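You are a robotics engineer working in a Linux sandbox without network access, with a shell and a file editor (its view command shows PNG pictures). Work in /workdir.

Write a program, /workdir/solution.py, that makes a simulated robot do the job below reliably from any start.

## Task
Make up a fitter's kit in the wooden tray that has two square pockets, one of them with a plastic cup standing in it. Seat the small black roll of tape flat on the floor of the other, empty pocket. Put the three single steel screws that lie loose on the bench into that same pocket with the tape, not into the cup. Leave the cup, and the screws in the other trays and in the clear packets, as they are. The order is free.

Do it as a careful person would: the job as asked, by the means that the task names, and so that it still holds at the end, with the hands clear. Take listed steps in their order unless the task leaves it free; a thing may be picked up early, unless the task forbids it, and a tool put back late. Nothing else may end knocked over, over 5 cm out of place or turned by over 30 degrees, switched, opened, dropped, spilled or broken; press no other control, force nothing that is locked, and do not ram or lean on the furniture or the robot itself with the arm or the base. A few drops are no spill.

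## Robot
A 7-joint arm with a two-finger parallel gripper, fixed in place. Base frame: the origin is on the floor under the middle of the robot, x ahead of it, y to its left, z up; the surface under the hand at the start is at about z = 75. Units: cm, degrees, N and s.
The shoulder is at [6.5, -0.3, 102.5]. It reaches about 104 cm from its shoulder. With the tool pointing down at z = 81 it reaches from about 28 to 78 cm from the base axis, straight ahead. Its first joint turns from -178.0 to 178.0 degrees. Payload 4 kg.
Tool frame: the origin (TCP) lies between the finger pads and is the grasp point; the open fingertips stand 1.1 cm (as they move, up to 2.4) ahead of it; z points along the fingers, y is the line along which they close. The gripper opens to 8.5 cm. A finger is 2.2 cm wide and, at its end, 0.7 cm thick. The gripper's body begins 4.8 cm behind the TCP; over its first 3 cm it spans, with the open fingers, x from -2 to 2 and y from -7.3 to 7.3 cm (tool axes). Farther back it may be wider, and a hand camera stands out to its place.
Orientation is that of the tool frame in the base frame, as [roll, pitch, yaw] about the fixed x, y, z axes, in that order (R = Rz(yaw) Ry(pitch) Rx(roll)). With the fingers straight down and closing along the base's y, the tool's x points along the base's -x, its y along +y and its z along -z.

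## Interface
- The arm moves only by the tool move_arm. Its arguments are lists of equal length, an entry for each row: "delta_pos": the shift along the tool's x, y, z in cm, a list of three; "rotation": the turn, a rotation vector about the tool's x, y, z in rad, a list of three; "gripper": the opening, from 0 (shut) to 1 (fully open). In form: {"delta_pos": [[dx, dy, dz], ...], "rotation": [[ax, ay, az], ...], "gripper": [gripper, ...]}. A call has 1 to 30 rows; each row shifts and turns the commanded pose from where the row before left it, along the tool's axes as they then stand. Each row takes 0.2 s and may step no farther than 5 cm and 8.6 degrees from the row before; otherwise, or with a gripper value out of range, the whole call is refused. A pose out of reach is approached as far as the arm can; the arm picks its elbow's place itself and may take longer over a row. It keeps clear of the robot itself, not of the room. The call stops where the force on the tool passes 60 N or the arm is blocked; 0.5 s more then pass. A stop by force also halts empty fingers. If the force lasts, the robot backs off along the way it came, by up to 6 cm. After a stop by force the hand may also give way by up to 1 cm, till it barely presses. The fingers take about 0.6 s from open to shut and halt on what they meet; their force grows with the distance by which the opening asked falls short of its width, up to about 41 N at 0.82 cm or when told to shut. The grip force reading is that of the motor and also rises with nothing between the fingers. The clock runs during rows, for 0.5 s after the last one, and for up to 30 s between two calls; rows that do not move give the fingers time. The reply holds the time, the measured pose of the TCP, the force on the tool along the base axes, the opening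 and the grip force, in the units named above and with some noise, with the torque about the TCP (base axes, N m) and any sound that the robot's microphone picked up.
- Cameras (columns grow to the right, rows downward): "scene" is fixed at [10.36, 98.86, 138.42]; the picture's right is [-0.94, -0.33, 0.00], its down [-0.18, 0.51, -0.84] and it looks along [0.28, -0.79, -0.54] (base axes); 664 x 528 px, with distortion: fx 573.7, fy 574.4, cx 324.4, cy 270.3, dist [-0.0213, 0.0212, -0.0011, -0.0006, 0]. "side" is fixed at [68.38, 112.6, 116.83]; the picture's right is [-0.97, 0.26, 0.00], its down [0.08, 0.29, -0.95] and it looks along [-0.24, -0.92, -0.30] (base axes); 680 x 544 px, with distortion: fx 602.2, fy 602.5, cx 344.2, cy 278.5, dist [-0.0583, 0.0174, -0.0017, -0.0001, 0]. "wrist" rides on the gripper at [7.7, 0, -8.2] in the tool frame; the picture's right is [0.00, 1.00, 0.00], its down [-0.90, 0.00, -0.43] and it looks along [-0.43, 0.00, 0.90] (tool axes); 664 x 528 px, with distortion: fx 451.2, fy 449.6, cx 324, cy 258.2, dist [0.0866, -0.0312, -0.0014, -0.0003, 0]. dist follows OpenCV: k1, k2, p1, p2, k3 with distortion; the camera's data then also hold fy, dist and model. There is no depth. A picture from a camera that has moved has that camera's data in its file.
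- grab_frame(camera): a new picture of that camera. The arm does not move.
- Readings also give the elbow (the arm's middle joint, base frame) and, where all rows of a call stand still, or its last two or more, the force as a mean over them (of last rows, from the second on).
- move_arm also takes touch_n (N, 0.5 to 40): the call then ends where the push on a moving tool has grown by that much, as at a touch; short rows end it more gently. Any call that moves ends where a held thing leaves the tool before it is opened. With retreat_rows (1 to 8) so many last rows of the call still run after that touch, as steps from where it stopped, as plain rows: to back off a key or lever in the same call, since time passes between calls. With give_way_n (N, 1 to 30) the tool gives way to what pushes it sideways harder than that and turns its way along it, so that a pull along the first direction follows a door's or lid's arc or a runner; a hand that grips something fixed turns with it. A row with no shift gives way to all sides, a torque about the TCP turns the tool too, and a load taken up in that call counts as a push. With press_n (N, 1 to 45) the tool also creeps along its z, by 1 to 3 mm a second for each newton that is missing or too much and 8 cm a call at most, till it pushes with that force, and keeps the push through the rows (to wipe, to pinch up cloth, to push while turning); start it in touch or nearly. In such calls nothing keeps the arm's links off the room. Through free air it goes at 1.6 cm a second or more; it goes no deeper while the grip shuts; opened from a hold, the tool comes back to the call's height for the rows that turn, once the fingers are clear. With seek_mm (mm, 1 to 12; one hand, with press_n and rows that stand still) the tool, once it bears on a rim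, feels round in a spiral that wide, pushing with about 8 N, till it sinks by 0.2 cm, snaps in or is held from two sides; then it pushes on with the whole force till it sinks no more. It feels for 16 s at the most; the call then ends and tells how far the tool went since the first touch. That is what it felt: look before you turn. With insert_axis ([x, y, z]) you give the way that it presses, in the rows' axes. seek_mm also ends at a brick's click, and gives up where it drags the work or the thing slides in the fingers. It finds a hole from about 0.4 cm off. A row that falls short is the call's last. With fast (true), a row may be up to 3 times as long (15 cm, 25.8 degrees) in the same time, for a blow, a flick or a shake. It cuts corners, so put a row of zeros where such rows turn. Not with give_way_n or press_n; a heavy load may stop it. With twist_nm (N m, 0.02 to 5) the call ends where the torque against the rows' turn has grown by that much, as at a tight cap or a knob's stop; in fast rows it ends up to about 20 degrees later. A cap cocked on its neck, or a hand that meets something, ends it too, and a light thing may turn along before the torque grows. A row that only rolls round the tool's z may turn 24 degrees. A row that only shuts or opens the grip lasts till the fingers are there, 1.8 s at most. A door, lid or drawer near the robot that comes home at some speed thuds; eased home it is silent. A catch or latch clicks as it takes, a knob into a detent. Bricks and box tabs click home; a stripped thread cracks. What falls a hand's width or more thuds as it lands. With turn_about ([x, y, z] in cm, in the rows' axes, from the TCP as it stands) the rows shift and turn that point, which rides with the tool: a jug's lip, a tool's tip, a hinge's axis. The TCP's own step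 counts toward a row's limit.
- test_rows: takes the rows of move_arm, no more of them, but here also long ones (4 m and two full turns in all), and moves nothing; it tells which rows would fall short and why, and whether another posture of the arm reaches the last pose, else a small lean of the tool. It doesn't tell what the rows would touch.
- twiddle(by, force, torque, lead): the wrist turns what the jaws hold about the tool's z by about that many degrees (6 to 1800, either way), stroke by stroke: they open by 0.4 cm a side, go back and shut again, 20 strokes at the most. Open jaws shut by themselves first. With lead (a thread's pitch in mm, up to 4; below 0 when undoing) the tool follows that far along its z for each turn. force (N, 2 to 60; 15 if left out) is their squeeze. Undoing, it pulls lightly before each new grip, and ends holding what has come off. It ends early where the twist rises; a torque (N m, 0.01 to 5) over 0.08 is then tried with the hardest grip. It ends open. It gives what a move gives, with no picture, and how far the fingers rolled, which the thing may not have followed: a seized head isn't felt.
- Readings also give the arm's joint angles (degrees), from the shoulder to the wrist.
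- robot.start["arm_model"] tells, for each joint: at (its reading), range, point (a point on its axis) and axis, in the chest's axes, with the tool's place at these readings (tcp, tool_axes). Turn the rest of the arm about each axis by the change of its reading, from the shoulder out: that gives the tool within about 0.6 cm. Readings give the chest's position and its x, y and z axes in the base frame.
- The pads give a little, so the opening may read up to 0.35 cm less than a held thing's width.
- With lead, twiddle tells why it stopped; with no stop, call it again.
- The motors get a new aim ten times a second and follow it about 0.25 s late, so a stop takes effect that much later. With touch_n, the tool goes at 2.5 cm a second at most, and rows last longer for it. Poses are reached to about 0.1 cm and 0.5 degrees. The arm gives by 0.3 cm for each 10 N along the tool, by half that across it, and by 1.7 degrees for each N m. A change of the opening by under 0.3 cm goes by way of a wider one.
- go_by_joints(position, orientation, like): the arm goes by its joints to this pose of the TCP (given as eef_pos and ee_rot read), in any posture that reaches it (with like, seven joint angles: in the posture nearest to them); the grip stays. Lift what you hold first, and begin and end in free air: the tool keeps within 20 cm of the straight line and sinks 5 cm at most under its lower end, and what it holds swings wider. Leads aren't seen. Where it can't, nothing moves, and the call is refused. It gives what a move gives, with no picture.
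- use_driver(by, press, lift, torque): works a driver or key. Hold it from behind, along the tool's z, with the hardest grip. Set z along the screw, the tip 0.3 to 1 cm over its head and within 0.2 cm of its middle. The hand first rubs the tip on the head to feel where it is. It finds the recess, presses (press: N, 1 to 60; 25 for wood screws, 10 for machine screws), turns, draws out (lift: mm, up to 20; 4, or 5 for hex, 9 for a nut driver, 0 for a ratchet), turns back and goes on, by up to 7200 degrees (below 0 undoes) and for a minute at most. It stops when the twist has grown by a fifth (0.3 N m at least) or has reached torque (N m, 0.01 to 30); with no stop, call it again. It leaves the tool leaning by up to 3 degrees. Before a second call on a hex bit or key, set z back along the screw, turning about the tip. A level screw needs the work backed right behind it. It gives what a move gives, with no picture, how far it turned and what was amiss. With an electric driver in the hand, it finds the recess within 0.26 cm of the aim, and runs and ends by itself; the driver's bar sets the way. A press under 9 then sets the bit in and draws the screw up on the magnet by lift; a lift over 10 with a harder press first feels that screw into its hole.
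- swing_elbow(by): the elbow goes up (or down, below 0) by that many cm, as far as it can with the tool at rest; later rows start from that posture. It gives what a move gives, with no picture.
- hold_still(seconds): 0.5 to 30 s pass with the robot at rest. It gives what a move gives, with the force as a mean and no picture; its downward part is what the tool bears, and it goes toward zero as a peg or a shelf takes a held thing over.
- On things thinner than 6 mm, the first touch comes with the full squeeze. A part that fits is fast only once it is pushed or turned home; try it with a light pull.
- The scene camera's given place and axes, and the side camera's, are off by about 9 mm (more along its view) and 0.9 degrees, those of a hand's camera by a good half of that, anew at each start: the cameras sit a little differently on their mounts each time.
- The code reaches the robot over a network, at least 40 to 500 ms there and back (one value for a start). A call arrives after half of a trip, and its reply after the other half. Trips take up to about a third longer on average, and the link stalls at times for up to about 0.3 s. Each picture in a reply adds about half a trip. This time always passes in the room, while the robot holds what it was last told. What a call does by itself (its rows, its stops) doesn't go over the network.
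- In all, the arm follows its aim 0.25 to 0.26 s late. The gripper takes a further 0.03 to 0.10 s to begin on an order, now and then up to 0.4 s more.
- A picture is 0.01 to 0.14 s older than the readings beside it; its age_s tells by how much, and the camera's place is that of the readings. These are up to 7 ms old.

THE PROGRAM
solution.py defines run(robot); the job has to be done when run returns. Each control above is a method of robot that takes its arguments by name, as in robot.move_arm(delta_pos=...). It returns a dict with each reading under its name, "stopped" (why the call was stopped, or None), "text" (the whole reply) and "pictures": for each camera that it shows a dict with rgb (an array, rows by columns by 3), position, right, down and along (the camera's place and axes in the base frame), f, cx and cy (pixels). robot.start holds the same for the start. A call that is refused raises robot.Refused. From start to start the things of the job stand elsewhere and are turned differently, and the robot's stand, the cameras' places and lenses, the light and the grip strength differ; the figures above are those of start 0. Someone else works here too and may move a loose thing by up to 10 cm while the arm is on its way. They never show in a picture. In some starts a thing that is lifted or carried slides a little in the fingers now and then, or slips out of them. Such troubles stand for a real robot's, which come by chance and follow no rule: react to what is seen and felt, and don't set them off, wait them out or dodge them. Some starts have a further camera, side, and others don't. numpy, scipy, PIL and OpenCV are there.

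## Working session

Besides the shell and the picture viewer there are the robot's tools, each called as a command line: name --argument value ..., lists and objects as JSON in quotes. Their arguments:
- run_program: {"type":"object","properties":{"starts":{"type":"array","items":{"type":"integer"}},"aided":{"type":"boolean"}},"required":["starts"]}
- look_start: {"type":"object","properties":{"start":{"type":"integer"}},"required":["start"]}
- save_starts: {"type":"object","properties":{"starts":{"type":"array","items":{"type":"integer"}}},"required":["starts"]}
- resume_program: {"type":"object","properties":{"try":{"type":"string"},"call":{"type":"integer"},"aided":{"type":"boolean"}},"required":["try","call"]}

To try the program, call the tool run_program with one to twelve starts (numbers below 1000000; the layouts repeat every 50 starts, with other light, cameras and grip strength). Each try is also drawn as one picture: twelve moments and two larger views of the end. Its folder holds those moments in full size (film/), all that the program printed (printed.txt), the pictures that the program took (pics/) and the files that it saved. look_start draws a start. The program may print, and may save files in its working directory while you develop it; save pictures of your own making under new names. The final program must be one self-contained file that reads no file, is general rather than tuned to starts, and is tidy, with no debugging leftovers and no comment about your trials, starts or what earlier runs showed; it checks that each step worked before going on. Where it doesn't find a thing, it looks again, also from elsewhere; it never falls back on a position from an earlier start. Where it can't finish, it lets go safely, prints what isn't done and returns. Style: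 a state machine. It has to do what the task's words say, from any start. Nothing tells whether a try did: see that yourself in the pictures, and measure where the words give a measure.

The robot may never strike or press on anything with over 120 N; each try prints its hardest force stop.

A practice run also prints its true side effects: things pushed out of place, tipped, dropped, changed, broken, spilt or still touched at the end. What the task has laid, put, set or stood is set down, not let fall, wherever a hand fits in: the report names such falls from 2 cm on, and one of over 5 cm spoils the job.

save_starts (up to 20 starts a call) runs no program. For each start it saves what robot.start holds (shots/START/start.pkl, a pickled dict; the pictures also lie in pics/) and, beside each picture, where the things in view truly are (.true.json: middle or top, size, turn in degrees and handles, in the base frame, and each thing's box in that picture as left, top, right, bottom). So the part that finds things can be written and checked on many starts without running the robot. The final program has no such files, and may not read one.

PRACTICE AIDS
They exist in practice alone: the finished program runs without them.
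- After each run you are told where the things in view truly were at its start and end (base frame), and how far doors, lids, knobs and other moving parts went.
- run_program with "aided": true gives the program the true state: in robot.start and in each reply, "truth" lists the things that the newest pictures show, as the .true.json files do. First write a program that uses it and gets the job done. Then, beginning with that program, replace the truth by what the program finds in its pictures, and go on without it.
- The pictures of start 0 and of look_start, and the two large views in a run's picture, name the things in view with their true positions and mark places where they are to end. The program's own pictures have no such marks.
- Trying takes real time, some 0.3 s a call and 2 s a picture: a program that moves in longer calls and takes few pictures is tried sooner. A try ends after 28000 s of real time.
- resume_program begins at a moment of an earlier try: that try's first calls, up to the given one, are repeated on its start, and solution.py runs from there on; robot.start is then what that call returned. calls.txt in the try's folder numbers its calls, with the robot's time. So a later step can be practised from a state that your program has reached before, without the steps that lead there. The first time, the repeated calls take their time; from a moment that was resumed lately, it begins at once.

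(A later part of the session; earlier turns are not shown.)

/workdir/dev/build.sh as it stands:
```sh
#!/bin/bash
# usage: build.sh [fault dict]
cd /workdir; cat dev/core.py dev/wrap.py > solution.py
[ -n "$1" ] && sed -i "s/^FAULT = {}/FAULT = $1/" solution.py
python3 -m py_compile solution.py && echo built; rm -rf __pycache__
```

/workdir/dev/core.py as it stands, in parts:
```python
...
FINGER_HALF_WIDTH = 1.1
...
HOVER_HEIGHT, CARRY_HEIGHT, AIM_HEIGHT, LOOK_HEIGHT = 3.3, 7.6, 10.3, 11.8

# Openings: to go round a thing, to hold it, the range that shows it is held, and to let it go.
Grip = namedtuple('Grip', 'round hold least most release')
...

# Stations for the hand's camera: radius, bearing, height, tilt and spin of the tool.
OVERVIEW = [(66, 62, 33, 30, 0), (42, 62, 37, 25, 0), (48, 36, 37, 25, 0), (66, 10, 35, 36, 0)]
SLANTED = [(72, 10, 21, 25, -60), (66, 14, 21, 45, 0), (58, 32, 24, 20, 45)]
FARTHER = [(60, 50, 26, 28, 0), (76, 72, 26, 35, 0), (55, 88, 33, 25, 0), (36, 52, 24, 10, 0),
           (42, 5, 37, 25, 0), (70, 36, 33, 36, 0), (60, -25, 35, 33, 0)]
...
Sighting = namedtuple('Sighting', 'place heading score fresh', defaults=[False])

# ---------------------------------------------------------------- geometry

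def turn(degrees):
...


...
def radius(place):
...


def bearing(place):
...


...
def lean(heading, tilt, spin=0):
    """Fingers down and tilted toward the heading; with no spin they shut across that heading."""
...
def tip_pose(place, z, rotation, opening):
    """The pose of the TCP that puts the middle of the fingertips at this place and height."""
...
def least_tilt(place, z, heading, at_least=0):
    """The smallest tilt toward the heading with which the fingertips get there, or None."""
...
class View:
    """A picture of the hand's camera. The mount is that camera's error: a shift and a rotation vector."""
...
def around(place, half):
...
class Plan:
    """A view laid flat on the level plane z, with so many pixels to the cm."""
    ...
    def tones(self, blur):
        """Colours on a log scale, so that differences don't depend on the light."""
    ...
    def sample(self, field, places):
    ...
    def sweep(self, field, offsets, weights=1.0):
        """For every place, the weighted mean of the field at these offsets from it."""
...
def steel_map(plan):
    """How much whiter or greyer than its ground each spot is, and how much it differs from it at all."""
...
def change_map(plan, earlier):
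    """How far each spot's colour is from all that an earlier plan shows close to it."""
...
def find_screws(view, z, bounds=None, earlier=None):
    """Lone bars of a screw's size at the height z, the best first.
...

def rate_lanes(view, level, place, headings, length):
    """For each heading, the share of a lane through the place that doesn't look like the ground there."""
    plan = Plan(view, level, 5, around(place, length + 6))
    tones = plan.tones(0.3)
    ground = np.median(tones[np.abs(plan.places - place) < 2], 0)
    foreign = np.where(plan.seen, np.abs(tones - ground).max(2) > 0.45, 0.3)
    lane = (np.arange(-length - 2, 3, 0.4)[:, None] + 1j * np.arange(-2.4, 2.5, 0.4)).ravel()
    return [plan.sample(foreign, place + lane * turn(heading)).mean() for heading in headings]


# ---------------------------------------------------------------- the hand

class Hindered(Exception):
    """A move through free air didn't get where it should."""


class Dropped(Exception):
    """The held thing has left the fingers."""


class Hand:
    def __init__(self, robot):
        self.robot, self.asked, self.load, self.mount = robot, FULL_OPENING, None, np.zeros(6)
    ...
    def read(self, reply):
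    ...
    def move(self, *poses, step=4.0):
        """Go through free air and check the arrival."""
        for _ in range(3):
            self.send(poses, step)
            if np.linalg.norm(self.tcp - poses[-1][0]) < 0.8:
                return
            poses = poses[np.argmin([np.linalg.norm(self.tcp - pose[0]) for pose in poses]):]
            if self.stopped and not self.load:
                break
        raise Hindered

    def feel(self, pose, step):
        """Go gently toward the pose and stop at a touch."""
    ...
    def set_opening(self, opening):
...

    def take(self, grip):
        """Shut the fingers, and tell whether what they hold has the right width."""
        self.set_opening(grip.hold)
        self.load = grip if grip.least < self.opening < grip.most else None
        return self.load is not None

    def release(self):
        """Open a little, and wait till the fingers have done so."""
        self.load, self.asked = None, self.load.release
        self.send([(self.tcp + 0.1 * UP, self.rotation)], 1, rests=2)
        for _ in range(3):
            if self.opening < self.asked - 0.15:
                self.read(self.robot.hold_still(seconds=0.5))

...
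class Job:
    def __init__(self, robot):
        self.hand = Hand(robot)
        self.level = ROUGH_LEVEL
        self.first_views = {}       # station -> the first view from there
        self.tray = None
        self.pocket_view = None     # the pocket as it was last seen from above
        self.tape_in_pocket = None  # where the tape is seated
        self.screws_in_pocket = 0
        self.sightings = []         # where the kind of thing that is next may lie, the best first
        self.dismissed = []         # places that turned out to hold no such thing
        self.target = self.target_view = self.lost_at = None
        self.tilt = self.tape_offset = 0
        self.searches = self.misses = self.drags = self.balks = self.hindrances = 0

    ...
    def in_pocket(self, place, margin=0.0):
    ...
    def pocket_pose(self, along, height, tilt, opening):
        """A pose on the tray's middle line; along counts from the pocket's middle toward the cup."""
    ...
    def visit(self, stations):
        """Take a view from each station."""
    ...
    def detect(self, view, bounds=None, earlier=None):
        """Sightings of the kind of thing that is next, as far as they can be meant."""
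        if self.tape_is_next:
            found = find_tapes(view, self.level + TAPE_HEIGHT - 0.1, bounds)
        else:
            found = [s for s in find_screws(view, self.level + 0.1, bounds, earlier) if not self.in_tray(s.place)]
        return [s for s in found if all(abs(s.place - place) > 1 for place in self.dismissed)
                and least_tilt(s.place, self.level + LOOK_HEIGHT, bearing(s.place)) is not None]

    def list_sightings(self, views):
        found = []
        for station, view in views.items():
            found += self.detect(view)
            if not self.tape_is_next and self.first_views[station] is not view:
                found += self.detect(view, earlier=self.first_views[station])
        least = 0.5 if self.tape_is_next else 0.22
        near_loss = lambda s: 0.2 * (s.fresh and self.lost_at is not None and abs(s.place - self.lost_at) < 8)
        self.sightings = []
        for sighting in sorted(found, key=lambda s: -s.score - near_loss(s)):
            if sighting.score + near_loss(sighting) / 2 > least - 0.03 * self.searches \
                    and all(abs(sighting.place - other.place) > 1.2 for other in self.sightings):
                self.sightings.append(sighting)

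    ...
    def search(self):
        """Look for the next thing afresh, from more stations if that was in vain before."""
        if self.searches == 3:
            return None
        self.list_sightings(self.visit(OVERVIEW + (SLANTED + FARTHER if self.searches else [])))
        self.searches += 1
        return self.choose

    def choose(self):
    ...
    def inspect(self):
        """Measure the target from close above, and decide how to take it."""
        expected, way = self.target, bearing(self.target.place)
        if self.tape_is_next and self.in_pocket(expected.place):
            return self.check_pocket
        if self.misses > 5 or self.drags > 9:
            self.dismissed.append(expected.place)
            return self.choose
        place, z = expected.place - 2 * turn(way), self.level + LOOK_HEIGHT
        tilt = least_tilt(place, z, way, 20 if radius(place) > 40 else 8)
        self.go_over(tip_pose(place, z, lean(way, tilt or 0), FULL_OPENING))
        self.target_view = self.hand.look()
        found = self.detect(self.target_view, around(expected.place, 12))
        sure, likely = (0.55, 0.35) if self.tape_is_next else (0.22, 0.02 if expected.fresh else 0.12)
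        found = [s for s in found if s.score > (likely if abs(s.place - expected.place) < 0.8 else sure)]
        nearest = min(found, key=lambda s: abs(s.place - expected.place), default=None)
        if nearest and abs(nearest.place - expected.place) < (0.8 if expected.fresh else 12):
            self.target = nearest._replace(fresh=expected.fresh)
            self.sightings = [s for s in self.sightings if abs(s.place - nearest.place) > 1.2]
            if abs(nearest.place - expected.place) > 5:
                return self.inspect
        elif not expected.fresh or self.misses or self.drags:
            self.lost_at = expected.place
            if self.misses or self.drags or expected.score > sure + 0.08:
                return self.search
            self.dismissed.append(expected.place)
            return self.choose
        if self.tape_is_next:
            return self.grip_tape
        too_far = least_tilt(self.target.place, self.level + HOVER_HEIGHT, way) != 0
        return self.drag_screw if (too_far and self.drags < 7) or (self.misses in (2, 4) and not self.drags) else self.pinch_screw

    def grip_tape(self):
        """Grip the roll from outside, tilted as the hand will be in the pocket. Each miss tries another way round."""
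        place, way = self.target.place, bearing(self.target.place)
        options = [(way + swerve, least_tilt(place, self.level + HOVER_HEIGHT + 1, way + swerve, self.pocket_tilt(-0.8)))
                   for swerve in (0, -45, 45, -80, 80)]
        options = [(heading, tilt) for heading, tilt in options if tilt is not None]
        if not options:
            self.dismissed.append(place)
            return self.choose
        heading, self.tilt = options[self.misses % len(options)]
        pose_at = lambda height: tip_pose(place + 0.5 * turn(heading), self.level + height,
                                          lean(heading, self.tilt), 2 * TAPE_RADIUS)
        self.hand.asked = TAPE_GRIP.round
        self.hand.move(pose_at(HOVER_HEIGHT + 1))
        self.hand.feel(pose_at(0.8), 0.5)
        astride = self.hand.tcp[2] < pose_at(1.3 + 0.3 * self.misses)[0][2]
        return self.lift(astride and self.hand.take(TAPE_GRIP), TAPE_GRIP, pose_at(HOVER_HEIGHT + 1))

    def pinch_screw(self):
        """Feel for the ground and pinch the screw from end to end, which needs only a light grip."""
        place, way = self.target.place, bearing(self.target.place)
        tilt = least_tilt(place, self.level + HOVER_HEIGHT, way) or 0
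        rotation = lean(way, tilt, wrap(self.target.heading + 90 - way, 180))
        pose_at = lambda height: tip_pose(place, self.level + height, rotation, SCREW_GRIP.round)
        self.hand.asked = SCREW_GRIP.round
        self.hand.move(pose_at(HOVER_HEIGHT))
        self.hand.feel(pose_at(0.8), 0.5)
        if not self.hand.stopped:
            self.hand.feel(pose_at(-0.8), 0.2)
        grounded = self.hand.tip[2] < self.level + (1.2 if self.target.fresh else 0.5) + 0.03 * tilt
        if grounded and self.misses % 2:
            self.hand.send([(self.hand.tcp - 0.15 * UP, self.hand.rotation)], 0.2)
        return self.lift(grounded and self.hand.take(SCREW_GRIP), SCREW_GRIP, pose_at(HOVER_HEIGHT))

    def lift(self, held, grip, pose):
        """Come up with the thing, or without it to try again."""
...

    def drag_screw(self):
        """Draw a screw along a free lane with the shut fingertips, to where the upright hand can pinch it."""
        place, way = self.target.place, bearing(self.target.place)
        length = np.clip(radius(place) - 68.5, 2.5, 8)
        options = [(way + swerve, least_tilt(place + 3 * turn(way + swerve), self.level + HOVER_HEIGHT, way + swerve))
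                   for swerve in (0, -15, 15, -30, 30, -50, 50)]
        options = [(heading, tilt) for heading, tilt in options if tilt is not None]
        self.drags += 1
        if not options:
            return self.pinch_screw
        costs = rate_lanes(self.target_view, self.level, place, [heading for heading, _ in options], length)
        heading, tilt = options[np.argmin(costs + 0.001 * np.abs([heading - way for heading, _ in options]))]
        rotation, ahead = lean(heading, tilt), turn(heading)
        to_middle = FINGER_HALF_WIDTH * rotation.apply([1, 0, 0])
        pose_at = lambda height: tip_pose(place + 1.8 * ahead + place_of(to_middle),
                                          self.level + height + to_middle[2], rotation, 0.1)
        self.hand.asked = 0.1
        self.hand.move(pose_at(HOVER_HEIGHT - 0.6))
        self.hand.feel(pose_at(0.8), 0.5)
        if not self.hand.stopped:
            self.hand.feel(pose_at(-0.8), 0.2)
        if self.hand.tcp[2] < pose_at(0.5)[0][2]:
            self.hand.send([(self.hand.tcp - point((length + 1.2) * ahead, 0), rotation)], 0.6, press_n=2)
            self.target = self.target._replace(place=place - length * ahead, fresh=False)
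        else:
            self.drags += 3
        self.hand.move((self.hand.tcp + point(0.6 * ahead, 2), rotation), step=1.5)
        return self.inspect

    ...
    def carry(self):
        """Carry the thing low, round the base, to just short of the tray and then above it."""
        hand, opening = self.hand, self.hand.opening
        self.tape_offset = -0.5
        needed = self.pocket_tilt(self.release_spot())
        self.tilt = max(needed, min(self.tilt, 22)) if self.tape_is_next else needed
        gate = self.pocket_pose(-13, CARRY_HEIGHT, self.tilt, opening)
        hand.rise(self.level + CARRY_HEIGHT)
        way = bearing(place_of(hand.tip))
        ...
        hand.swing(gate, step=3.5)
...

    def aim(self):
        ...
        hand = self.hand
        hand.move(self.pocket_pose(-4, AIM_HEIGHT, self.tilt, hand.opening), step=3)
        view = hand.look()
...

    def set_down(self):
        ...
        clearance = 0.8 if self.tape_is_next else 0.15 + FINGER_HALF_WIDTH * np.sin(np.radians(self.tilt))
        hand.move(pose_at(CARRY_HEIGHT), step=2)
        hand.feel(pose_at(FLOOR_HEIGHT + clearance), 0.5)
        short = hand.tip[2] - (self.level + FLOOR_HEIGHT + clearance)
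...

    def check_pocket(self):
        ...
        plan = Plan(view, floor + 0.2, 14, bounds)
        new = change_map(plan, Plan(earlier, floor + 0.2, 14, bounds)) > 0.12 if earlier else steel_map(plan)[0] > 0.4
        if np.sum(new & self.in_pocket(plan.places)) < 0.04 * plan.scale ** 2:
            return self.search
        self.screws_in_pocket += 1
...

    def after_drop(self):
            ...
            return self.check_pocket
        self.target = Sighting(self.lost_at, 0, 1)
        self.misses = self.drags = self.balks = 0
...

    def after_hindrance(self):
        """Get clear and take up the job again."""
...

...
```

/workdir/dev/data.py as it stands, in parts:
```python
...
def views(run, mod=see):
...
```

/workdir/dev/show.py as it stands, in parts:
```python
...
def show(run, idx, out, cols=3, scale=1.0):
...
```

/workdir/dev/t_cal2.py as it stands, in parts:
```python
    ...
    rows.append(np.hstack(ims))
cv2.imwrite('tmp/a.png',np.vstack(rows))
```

```bash
cd /workdir; for r in runs/01[567]_*; do echo ${r#runs/} $(awk '/^PINCH/{p=1} /^(CARRY|INSPECT)/{if(p)printf "%s ", last; p=0} /^AIM/{a=1;printf "[%s] ", last} {if(match($0,/open [0-9.]+\/[0-9]+N/)) last=substr($0,RSTART+5,RLENGTH-5)}' $r/trace.txt); done
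cat > dev/logs.py <<'E'
import pickle, sys, cv2, numpy as np, re
sys.path.insert(0,'/workdir/dev')
from core import *
def load(run):
    V=pickle.load(open(f'/workdir/runs/{run}/views.pkl','rb')); out=[]
    for d in V:
        v=View.__new__(View); v.__dict__.update(d['view']); v.rgb=cv2.imdecode(d['png'],1)[:,:,::-1].copy(); v.note=d['note']; v.tcp=d['tcp']; v.opening=d['opening']; out.append(v)
    T=open(f'/workdir/runs/{run}/trace.txt').read()
    m=re.search(r'tray \(([\d.-]+),([\d.-]+)\) ([\d.-]+) .*level ([\d.]+)',T)
    return out, complex(float(m[1]),float(m[2])), float(m[3]), float(m[4])
E
cat > tmp/a.py <<'E'
import sys; sys.path.insert(0,'/workdir/dev')
from logs import *
rows=[]
for run in ['017_start69','016_start11','016_start18']:
    V,p,h,level=load(run); K=[v for v in V if v.note=='check_pocket']
    ims=[];ch=[]
    for i,v in enumerate(K):
        plan=Plan(v,level+0.7,20,around(p,6.5)); ims.append(plan.rgb)
        if i:
            a=Plan(v,level+0.7,14,around(p,6.5)); c=change_map(a,Plan(K[i-1],level+0.7,14,around(p,6.5)))
            ch.append(cv2.resize(np.dstack([np.clip(c*600,0,255).astype(np.uint8)]*3),plan.rgb.shape[1::-1]))
    rows.append(np.hstack([cv2.resize(x,(200,200)) for x in ims+ch]))
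cv2.imwrite('tmp/a.png',np.vstack(rows)[:,:,::-1])
E
python3 tmp/a.py
```

```text
015_start1 [4.79/27N] 1.79/6N [1.79/5N] 1.80/5N [1.80/5N] 1.79/5N [1.79/6N]
015_start5 [4.81/19N] 1.81/4N [1.81/4N] 1.84/4N [1.84/4N] 1.81/4N [1.81/4N]
016_start0 [4.82/37N] 1.82/6N [1.82/6N] 1.81/8N [1.81/7N] 1.81/5N [1.81/6N]
016_start11 [4.85/40N] 1.80/7N [1.80/6N] 1.79/9N [1.79/8N] 1.79/8N [1.79/8N]
016_start16 [4.64/31N] 1.81/6N [1.81/6N] 1.82/6N [1.82/6N] 1.80/6N [1.80/6N]
016_start17 [4.85/34N] 1.84/7N [1.84/7N] 1.78/6N [1.78/6N] 1.80/6N [1.80/6N]
016_start18 [4.81/32N] 1.79/11N [1.79/10N] 1.79/7N [1.79/7N] 1.78/6N [1.78/7N]
016_start2 [4.87/21N] 1.82/6N [1.82/6N] 1.81/6N [1.81/5N] 1.81/4N [1.81/4N]
016_start3 [4.77/37N] 1.79/8N [1.79/8N] 1.81/9N [1.81/9N] 1.82/6N [1.82/6N]
016_start8 [4.81/35N] 1.82/8N [1.82/8N] 1.79/6N [1.79/6N] 1.80/7N [1.80/6N]
017_start54 [4.70/41N] 1.83/8N [1.83/9N] 1.79/5N [1.79/6N] 1.79/7N [1.79/7N]
017_start56 [4.73/18N] 1.80/6N [1.80/7N] 1.78/4N [1.78/4N] 1.80/3N [1.80/4N]
017_start57 [4.78/35N] 1.80/6N [1.80/6N] 1.82/5N [1.82/4N] 1.80/7N [1.73/7N]
017_start59 [4.62/23N] 1.80/5N [1.80/5N] 1.80/4N [1.80/4N] 1.75/6N [1.75/5N]
017_start60 [4.87/24N] 1.77/4N [1.77/4N] 1.81/4N [1.81/4N] 1.80/3N [1.80/3N]
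017_start62 [4.76/37N] 1.79/8N [1.79/7N] 1.80/7N [1.80/7N] 1.78/7N [1.78/7N]
017_start63 [4.85/19N] 1.79/3N [1.79/4N] 1.82/4N [1.82/4N] 1.79/4N [1.79/4N]
017_start64 [4.67/34N] 1.80/6N [1.78/6N] 1.79/5N [1.79/6N] 1.79/6N [1.79/7N]
017_start65 [4.68/22N] 1.83/3N [1.83/3N] 1.80/6N [1.80/5N] 1.82/4N [1.74/5N]
017_start69 [4.69/21N] 1.77/6N [1.77/6N] 1.79/4N [1.77/4N] 1.72/2N [1.72/2N]
```

View /workdir/tmp/a.png

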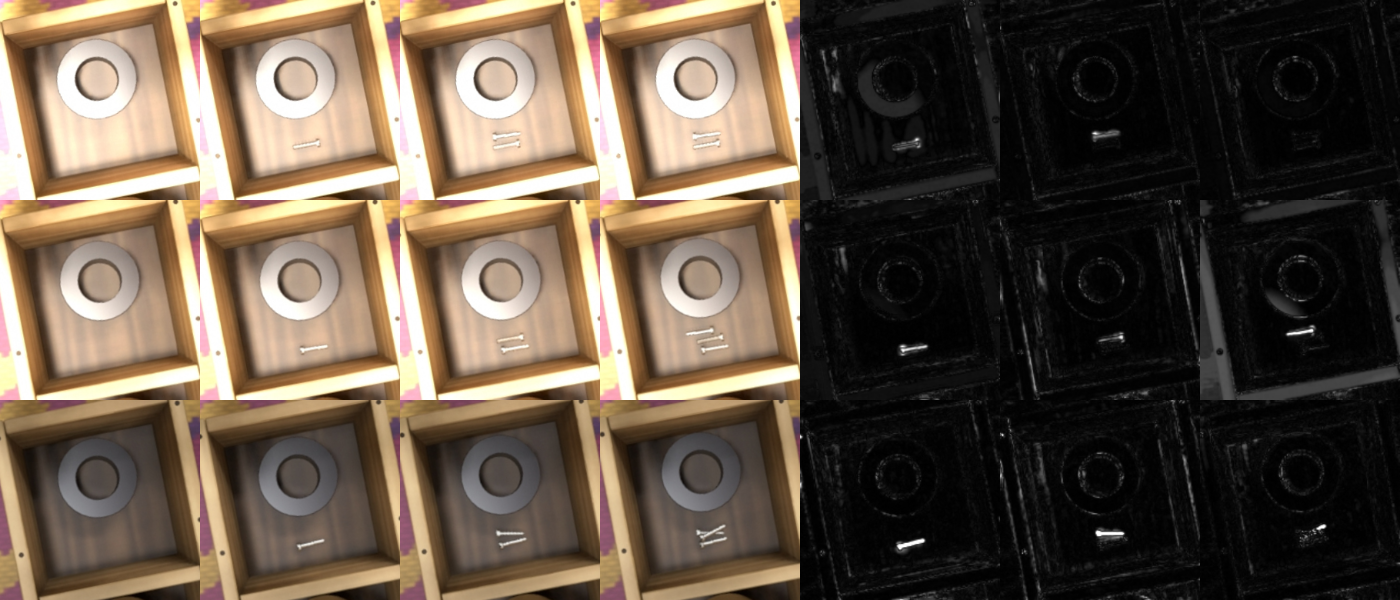

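```bash
cd /workdir; cat > tmp/a.py <<'E'
import sys,glob; sys.path.insert(0,'/workdir/dev')
from logs import *
def gain(view, earlier, z, p, h, slack):
    b=around(p,6.5); a,e=Plan(view,z,14,b),Plan(earlier,z,14,b)
    def white(pl):
        t=pl.tones(0.04).min(2); return t-cv2.morphologyEx(t,cv2.MORPH_OPEN,cv2.getStructuringElement(cv2.MORPH_ELLIPSE,(9,9)))
    g=np.clip(white(a)-cv2.dilate(white(e),np.ones((slack,slack),np.uint8)),0,0.3)
    bar=(np.linspace(-0.6,0.6,13)[:,None]+np.array([-0.04j,0.04j])).ravel()
    s=np.max([a.sweep(g,bar*turn(k)) for k in range(0,180,12)],0)
    loc=(a.places-p)/turn(h); inside=np.maximum(abs(loc.real),abs(loc.imag))<4.1
    zone=(loc.real>0.9)&(abs(loc.imag)<2.3)
    return s[inside&zone].max(), s[inside&~zone].max(), white(a)[inside&zone].sum()/196-white(e)[inside&zone].sum()/196
for r in sorted(glob.glob('runs/01[567]_*')):
    run=r[5:]; V,p,h,level=load(run); K=[v for v in V if v.note=='check_pocket']
    print(run,' | '.join(' '.join('%.2f/%.2f'%gain(K[i],K[i-1],level+0.7,p,h,s)[:2] for s in (3,5))+' %.2f'%gain(K[i],K[i-1],level+0.7,p,h,3)[2] for i in range(1,len(K))))
E
python3 tmp/a.py
```

```text
015_start1 0.28/0.02 0.28/0.02 0.21 | 0.30/0.02 0.30/0.01 0.25 | 0.27/0.03 0.26/0.02 0.17
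015_start5 0.30/0.02 0.30/0.01 0.24 | 0.29/0.04 0.29/0.03 0.21 | 0.30/0.04 0.23/0.03 0.28
016_start0 0.30/0.02 0.29/0.01 0.20 | 0.29/0.09 0.29/0.05 0.18 | 0.22/0.02 0.21/0.02 0.15
016_start11 0.30/0.02 0.30/0.01 0.19 | 0.23/0.01 0.23/0.01 0.14 | 0.30/0.04 0.30/0.04 0.19
016_start16 0.30/0.02 0.30/0.01 0.28 | 0.29/0.04 0.29/0.02 0.26 | 0.30/0.08 0.30/0.04 0.20
016_start17 0.28/0.03 0.28/0.03 0.16 | 0.29/0.01 0.29/0.01 0.23 | 0.26/0.02 0.21/0.01 0.19
016_start18 0.30/0.02 0.30/0.01 0.31 | 0.30/0.02 0.30/0.01 0.34 | 0.22/0.02 0.20/0.01 0.18
016_start2 0.29/0.04 0.29/0.03 0.22 | 0.30/0.03 0.30/0.02 0.26 | 0.30/0.04 0.27/0.03 0.31
016_start3 0.28/0.09 0.28/0.07 0.17 | 0.24/0.05 0.24/0.04 0.17 | 0.24/0.08 0.20/0.06 0.10
016_start8 0.29/0.01 0.28/0.01 0.19 | 0.30/0.01 0.30/0.01 0.24 | 0.30/0.01 0.26/0.01 0.29
017_start54 0.30/0.01 0.30/0.01 0.23 | 0.29/0.04 0.29/0.03 0.22 | 0.30/0.09 0.30/0.07 0.23
017_start56 0.30/0.01 0.30/0.01 0.24 | 0.30/0.01 0.30/0.01 0.25 | 0.30/0.02 0.30/0.01 0.32
017_start57 0.30/0.03 0.30/0.02 0.19 | 0.28/0.09 0.28/0.08 0.19 | 0.30/0.03 0.20/0.02 0.21
017_start59 0.27/0.01 0.26/0.01 0.16 | 0.30/0.01 0.30/0.01 0.24 | 0.30/0.02 0.30/0.02 0.21
017_start60 0.29/0.05 0.29/0.02 0.22 | 0.29/0.04 0.29/0.03 0.23 | 0.28/0.03 0.25/0.02 0.23
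017_start62 0.30/0.11 0.30/0.08 0.20 | 0.30/0.01 0.30/0.01 0.23 | 0.30/0.01 0.30/0.01 0.23
017_start63 0.30/0.04 0.30/0.03 0.26 | 0.30/0.01 0.30/0.01 0.29 | 0.27/0.01 0.23/0.01 0.24
017_start64 0.29/0.05 0.29/0.02 0.27 | 0.30/0.07 0.30/0.04 0.22 | 0.29/0.03 0.29/0.02 0.30
017_start65 0.29/0.04 0.28/0.04 0.22 | 0.27/0.02 0.27/0.01 0.15 | 0.25/0.01 0.24/0.01 0.19
017_start69 0.25/0.02 0.25/0.01 0.12 | 0.26/0.01 0.26/0.00 0.12 | 0.03/0.02 0.03/0.01 0.01
```

```bash
cd /workdir; for r in runs/01[567]_*; do echo ${r#runs/} $(grep sightings $r/trace.txt | awk '/^  sightings/{n++} {print}' | sed 's/([^)]*) //g; s/cpu.*//; s/sightings//' | awk 'NF>=3' | tr '\n' '|') "close:" $(grep -A3 ^INSPECT $r/trace.txt >/dev/null; awk '/^INSPECT/{p=1} /^CHOOSE/{p=0} /target/{if(p)printf "%s ",$4}' $r/trace.txt); done
python3 - <<'E'
s=open('/workdir/dev/core.py').read()
def rep(a,b,n=1):
    global s
    assert s.count(a)==n,(a,s.count(a))
    s=s.replace(a,b)
def between(a,b,new):
    global s
    i=s.index(a); j=s.index(b,i); s=s[:i]+new+s[j:]
between("# Openings: to go round","# Stations for",'''# Openings: to go round a thing, to hold it, the least while it is held, the range of a sound grip, and to let it go.
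Grip = namedtuple('Grip', 'round hold least sound most release')
TAPE_GRIP = Grip(6.8, 3.8, 4.3, 4.5, 5.2, 5.3)
SCREW_GRIP = Grip(2.9, 1.6, 1.68, 1.755, 2.1, 2.3)

''')
rep("""            if self.stopped and not self.load:
                break""","""            if self.stopped and 'left the tool' not in self.stopped:
                break""")
between("    def take(self, grip):","    def release",'''    def take(self, grip, lenient):
        """Shut the fingers, and tell whether what they hold has the right width."""
        self.set_opening(grip.hold)
        self.load = grip if (grip.least if lenient else grip.sound) < self.opening < grip.most else None
        return self.load is not None

''')
rep("self.hand.take(TAPE_GRIP)","self.hand.take(TAPE_GRIP, self.misses > 2)")
rep("""        return self.lift(grounded and self.hand.take(SCREW_GRIP), SCREW_GRIP, pose_at(HOVER_HEIGHT))""",
"""        held = grounded and self.hand.take(SCREW_GRIP, self.misses > 2)
        self.missed_at = None if held else place
        return self.lift(held, SCREW_GRIP, pose_at(HOVER_HEIGHT))""")
rep("self.target = self.target_view = self.lost_at = None","self.target = self.target_view = self.lost_at = self.missed_at = None")
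rep("""        return self.drag_screw if (too_far and self.drags < 7) or (self.misses in (2, 4) and not self.drags) else self.pinch_screw
""","""        awkward = self.missed_at is not None and abs(self.target.place - self.missed_at) < 1
        return self.drag_screw if (too_far or awkward) and self.drags < 7 else self.pinch_screw
""")
between("    def drag_screw(self):","        self.hand.asked = 0.1",'''    def drag_screw(self):
        """Draw a screw along a free lane with the shut fingertips, to open ground where the upright hand reaches."""
        place, way = self.target.place, bearing(self.target.place)
        length, widest = np.clip(radius(place) - 68.5, 2.5, 8), 45 if radius(place) > 67 else 180
        tilts = {heading: least_tilt(place + 3 * turn(heading), self.level + HOVER_HEIGHT, heading)
                 for heading in way + np.arange(-widest, widest + 1, 15)}
        headings = np.array([heading for heading, tilt in tilts.items() if tilt is not None])
        self.drags, self.missed_at = self.drags + 1, None
        if not len(headings):
            return self.pinch_screw
        costs = rate_lanes(self.target_view, self.level, place, headings, length)
        heading = headings[np.argmin(costs + 0.03 * np.abs(radius(place - length * turn(headings)) - 55))]
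        tilt, ahead = tilts[heading], turn(heading)
        rotation = lean(heading, tilt, 180 if abs(heading - way) > 90 else 0)
        to_middle = FINGER_HALF_WIDTH * turn(tilt)
        pose_at = lambda height: tip_pose(place + (1.8 + to_middle.real) * ahead,
                                          self.level + height + to_middle.imag, rotation, 0.1)
''')
between("def rate_lanes(","# ------------------------------------------------------------",'''def rate_lanes(view, level, place, headings, length):
    """For each heading, how much of a lane through the place, and of its end, doesn't look like the ground there."""
    plan = Plan(view, level, 5, around(place, length + 6))
    tones = plan.tones(0.3)
    ground = np.median(tones[np.abs(plan.places - place) < 2], 0)
    foreign = np.where(plan.seen, np.abs(tones - ground).max(2) > 0.45, 0.3)
    lane = (np.arange(-length - 2, 3, 0.4)[:, None] + 1j * np.arange(-2.4, 2.5, 0.4)).ravel()
    parts = lane, lane[np.abs(lane + length) < 2.4]
    return [sum(plan.sample(foreign, place + part * turn(heading)).mean() for part in parts) for heading in headings]


def new_bar_map(plan, earlier):
    """For every place, how clearly a thin pale bar lies there that an earlier plan doesn't show."""
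    def thin(of):
        return cv2.morphologyEx(of.tones(0.04).min(2), cv2.MORPH_TOPHAT, cv2.getStructuringElement(cv2.MORPH_ELLIPSE, (9, 9)))

    gain = np.clip(thin(plan) - (cv2.dilate(thin(earlier), np.ones((5, 5), np.uint8)) if earlier else 0), 0, 0.3)
    bar = (np.linspace(-0.6, 0.6, 13)[:, None] + np.array([-0.04j, 0.04j])).ravel()
    return np.max([plan.sweep(gain, bar * turn(heading)) for heading in range(0, 180, 12)], 0)


''')
rep("""        new = change_map(plan, Plan(earlier, floor + 0.2, 14, bounds)) > 0.12 if earlier else steel_map(plan)[0] > 0.4
        if np.sum(new & self.in_pocket(plan.places)) < 0.04 * plan.scale ** 2:
""","""        bars = new_bar_map(plan, earlier and Plan(earlier, floor + 0.2, 14, bounds))
        if bars[self.in_pocket(plan.places, -0.2)].max() < 0.13:
""")
rep("gate = self.pocket_pose(-13, CARRY_HEIGHT","gate = self.pocket_pose(-12, CARRY_HEIGHT")
rep("hand.move(self.pocket_pose(-4, AIM_HEIGHT, self.tilt, hand.opening), step=3)","hand.move(self.pocket_pose(-11, AIM_HEIGHT, 35, hand.opening), step=3)")
rep("""        hand.move(pose_at(CARRY_HEIGHT), step=2)
        hand.feel(""","""        hand.move(pose_at(CARRY_HEIGHT), step=3)
        hand.feel(""")
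between("        self.target = Sighting(self.lost_at, 0, 1)","    def after_hindrance",'''        if not self.tape_is_next:
            return self.search
        self.target, self.misses, self.balks = Sighting(self.lost_at, 0, 1), 0, 0
        return self.inspect

''')
open('/workdir/dev/core.py','w').write(s)
E
grep -n "tape_offset\|hand.tip\[2\] + 0.9" dev/core.py
```

```text
015_start1 0.96 0.54 0.52 | 0.53 0.45 0.27 | close: s0.84 s0.50 s0.45 s0.27
015_start5 0.98 0.59 0.58 | 0.51 0.49 0.47 | close: s0.91 s0.55 s0.56 s0.47 s0.37 s0.38
016_start0 0.87 0.57 0.51 | 0.50 0.50 0.42 | close: s0.83 s0.48 s0.51 s0.33
016_start11 0.99 0.57 0.54 | 0.49 0.48 0.33 | close: s0.88 s0.41 s0.45 s0.34 s0.42
016_start16 0.89 0.58 0.54 | 0.98 0.56 0.52 | 0.58 0.54 0.51 | close: s0.87 s1.00 s0.92 s0.57 s0.51 s0.46
016_start17 0.50 0.43 0.40 | close: s0.82 s0.48 s0.35 s0.34 s0.34
016_start18 0.54 0.53 0.43 | close: s0.91 s0.53 s0.55 s0.49 s0.34
016_start2 0.86 0.55 0.52 | 0.53 0.51 0.49 | close: s0.87 s0.48 s0.52 s0.32 s0.38 s0.50 s0.56 s0.40
016_start3 0.98 0.55 0.54 | 0.53 0.52 0.52 | close: s0.88 s0.48 s0.53 s0.37 s0.52 s0.52 s0.51
016_start8 0.87 0.58 0.55 | 0.54 0.52 0.34 | close: s0.88 s0.53 s0.38 s0.44 s0.38
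017_start54 0.99 0.53 0.52 | 0.55 0.50 0.50 | close: s0.91 s0.56 s0.33 s0.53
017_start56 0.98 0.59 0.53 | 0.55 0.53 0.39 | close: s0.91 s0.56 s0.51 s0.33
017_start57 0.84 0.55 0.52 | 0.50 0.47 0.45 | close: s0.87 s0.96 s0.92 s0.92 s0.54 s0.48 s0.48
017_start59 0.96 0.55 0.54 | 0.96 0.56 0.51 | 0.54 0.47 0.37 | close: s0.93 s0.90 s0.89 s0.86 s0.51 s0.28 s0.33
017_start60 0.99 0.58 0.53 | 0.54 0.54 0.46 | close: s0.89 s0.55 s0.54 s0.44
017_start62 1.00 0.58 0.51 | 0.54 0.47 0.44 0.24 0.24 | 0.47 0.44 0.24 0.24 | 0.44 0.24 0.24 | close: s0.93 s0.99 s0.90 s0.52 s0.36 s0.34 s0.37
017_start63 0.90 0.59 0.52 | 0.48 0.47 0.41 | close: s0.90 s0.48 s0.48 s0.37
017_start64 0.97 0.59 0.56 | 0.55 0.52 0.40 | close: s0.95 s0.54 s0.50 s0.29
017_start65 0.95 0.52 0.51 | 0.92 0.53 0.51 | 0.54 0.47 0.45 | close: s0.89 s1.00 s0.90 s0.48 s0.44 s0.40
017_start69 0.49 0.42 0.37 | close: s0.87 s0.44 s0.31 s0.35
512:        self.tilt = self.tape_offset = 0
740:            return np.clip(-1.3 - self.tape_offset, -1.5, 0.5)
746:        self.tape_offset = -0.5
770:            for tape in find_tapes(view, hand.tip[2] + 0.9, around(tip, 4.5))[:1]:
771:                self.tape_offset = ((tape.place - tip) / turn(tray.heading)).real
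```

```bash
cd /workdir; grep sightings runs/017_start62/trace.txt | sed -n 2p; cat > tmp/a.py <<'E'
import sys,glob; sys.path.insert(0,'/workdir/dev')
from logs import *
from multiprocessing import Pool
def one(r):
    run=r[5:]; V,p,h,level=load(run); out=[]
    T=open(r+'/trace.txt').read()
    true=[complex(float(a),float(b)) for a,b in re.findall(r'target \(([\d.-]+),([\d.-]+)\)',T)]
    for i,v in enumerate(V[:7]):
        for s in find_screws(v,level+0.1):
            if s.score>0.13 and min(abs(s.place-t) for t in true)>1 and least_tilt(s.place,level+LOOK_HEIGHT,bearing(s.place)) is not None:
                pl=Plan(v,level+0.1,16,around(s.place,3)); im=cv2.resize(pl.rgb,(96,96)).copy()
                q=s.place-p+81.5+12.7j
                cv2.putText(im,'%.2f v%d'%(s.score,i),(1,10),0,0.35,(0,255,0)); cv2.putText(im,'%.0f,%.0f %s'%(q.real,q.imag,run[9:]),(1,92),0,0.35,(0,255,0))
                out.append((s.score,im))
    return out
with Pool(2) as P: R=sum(P.map(one,sorted(glob.glob('runs/01[567]_*'))),[])
R.sort(key=lambda x:-x[0]); print(len(R)); ims=[x[1] for x in R[:48]]
while len(ims)%12: ims.append(ims[0]*0)
cv2.imwrite('tmp/a.png',np.vstack([np.hstack(ims[i:i+12]) for i in range(0,len(ims),12)])[:,:,::-1])
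E
python3 tmp/a.py
```

```text
  sightings (30.92,48.90) 0.54 (43.30,64.15) 0.47 (29.86,57.36) 0.44 (2.56,21.78) 0.24 (41.48,34.79) 0.24 cpu 12.2
90
```

View /workdir/tmp/a.png

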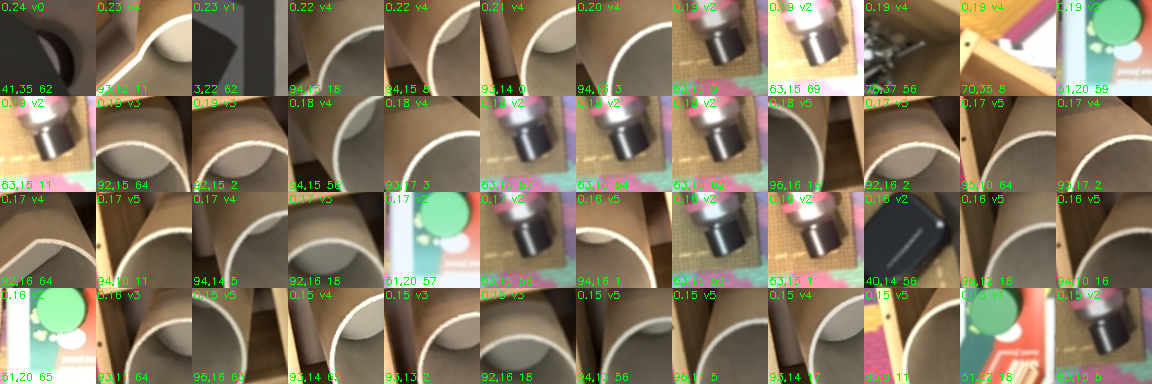

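```bash
cd /workdir; cat > dev/ed.py <<'E'
P='/workdir/dev/core.py'
s=open(P).read()
def rep(a,b,n=1):
    global s
    assert s.count(a)==n,(a,s.count(a))
    s=s.replace(a,b); open(P,'w').write(s)
def between(a,b,new):
    global s
    i=s.index(a); j=s.index(b,i); s=s[:i]+new+s[j:]; open(P,'w').write(s)
E
python3 - <<'E'
import sys; sys.path.insert(0,'/workdir/dev')
from ed import *
rep("""        return [s for s in found if all(abs(s.place - place) > 1 for place in self.dismissed)
""","""        return [s for s in found if all(abs(s.place - place) > 1 for place in self.dismissed) and radius(s.place) > 26
""")
rep("least = 0.5 if self.tape_is_next else 0.22","least = (0.66 if self.tape_is_next else 0.3) - 0.05 * min(self.searches, 2)")
rep("> least - 0.03 * self.searches \\\n                    and all(","> least \\\n                    and all(")
rep("""        self.list_sightings(self.visit(OVERVIEW + (SLANTED + FARTHER if self.searches else [])))
        self.searches += 1
""","""        self.searches += 1
        self.list_sightings(self.visit(OVERVIEW if self.searches == 1 else OVERVIEW + SLANTED + FARTHER))
""")
rep("(0.55, 0.35) if self.tape_is_next","(0.6, 0.45) if self.tape_is_next")
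E
rm -rf dev/__pycache__; dev/build.sh "dict(screw=2)"
```

```text
built
```

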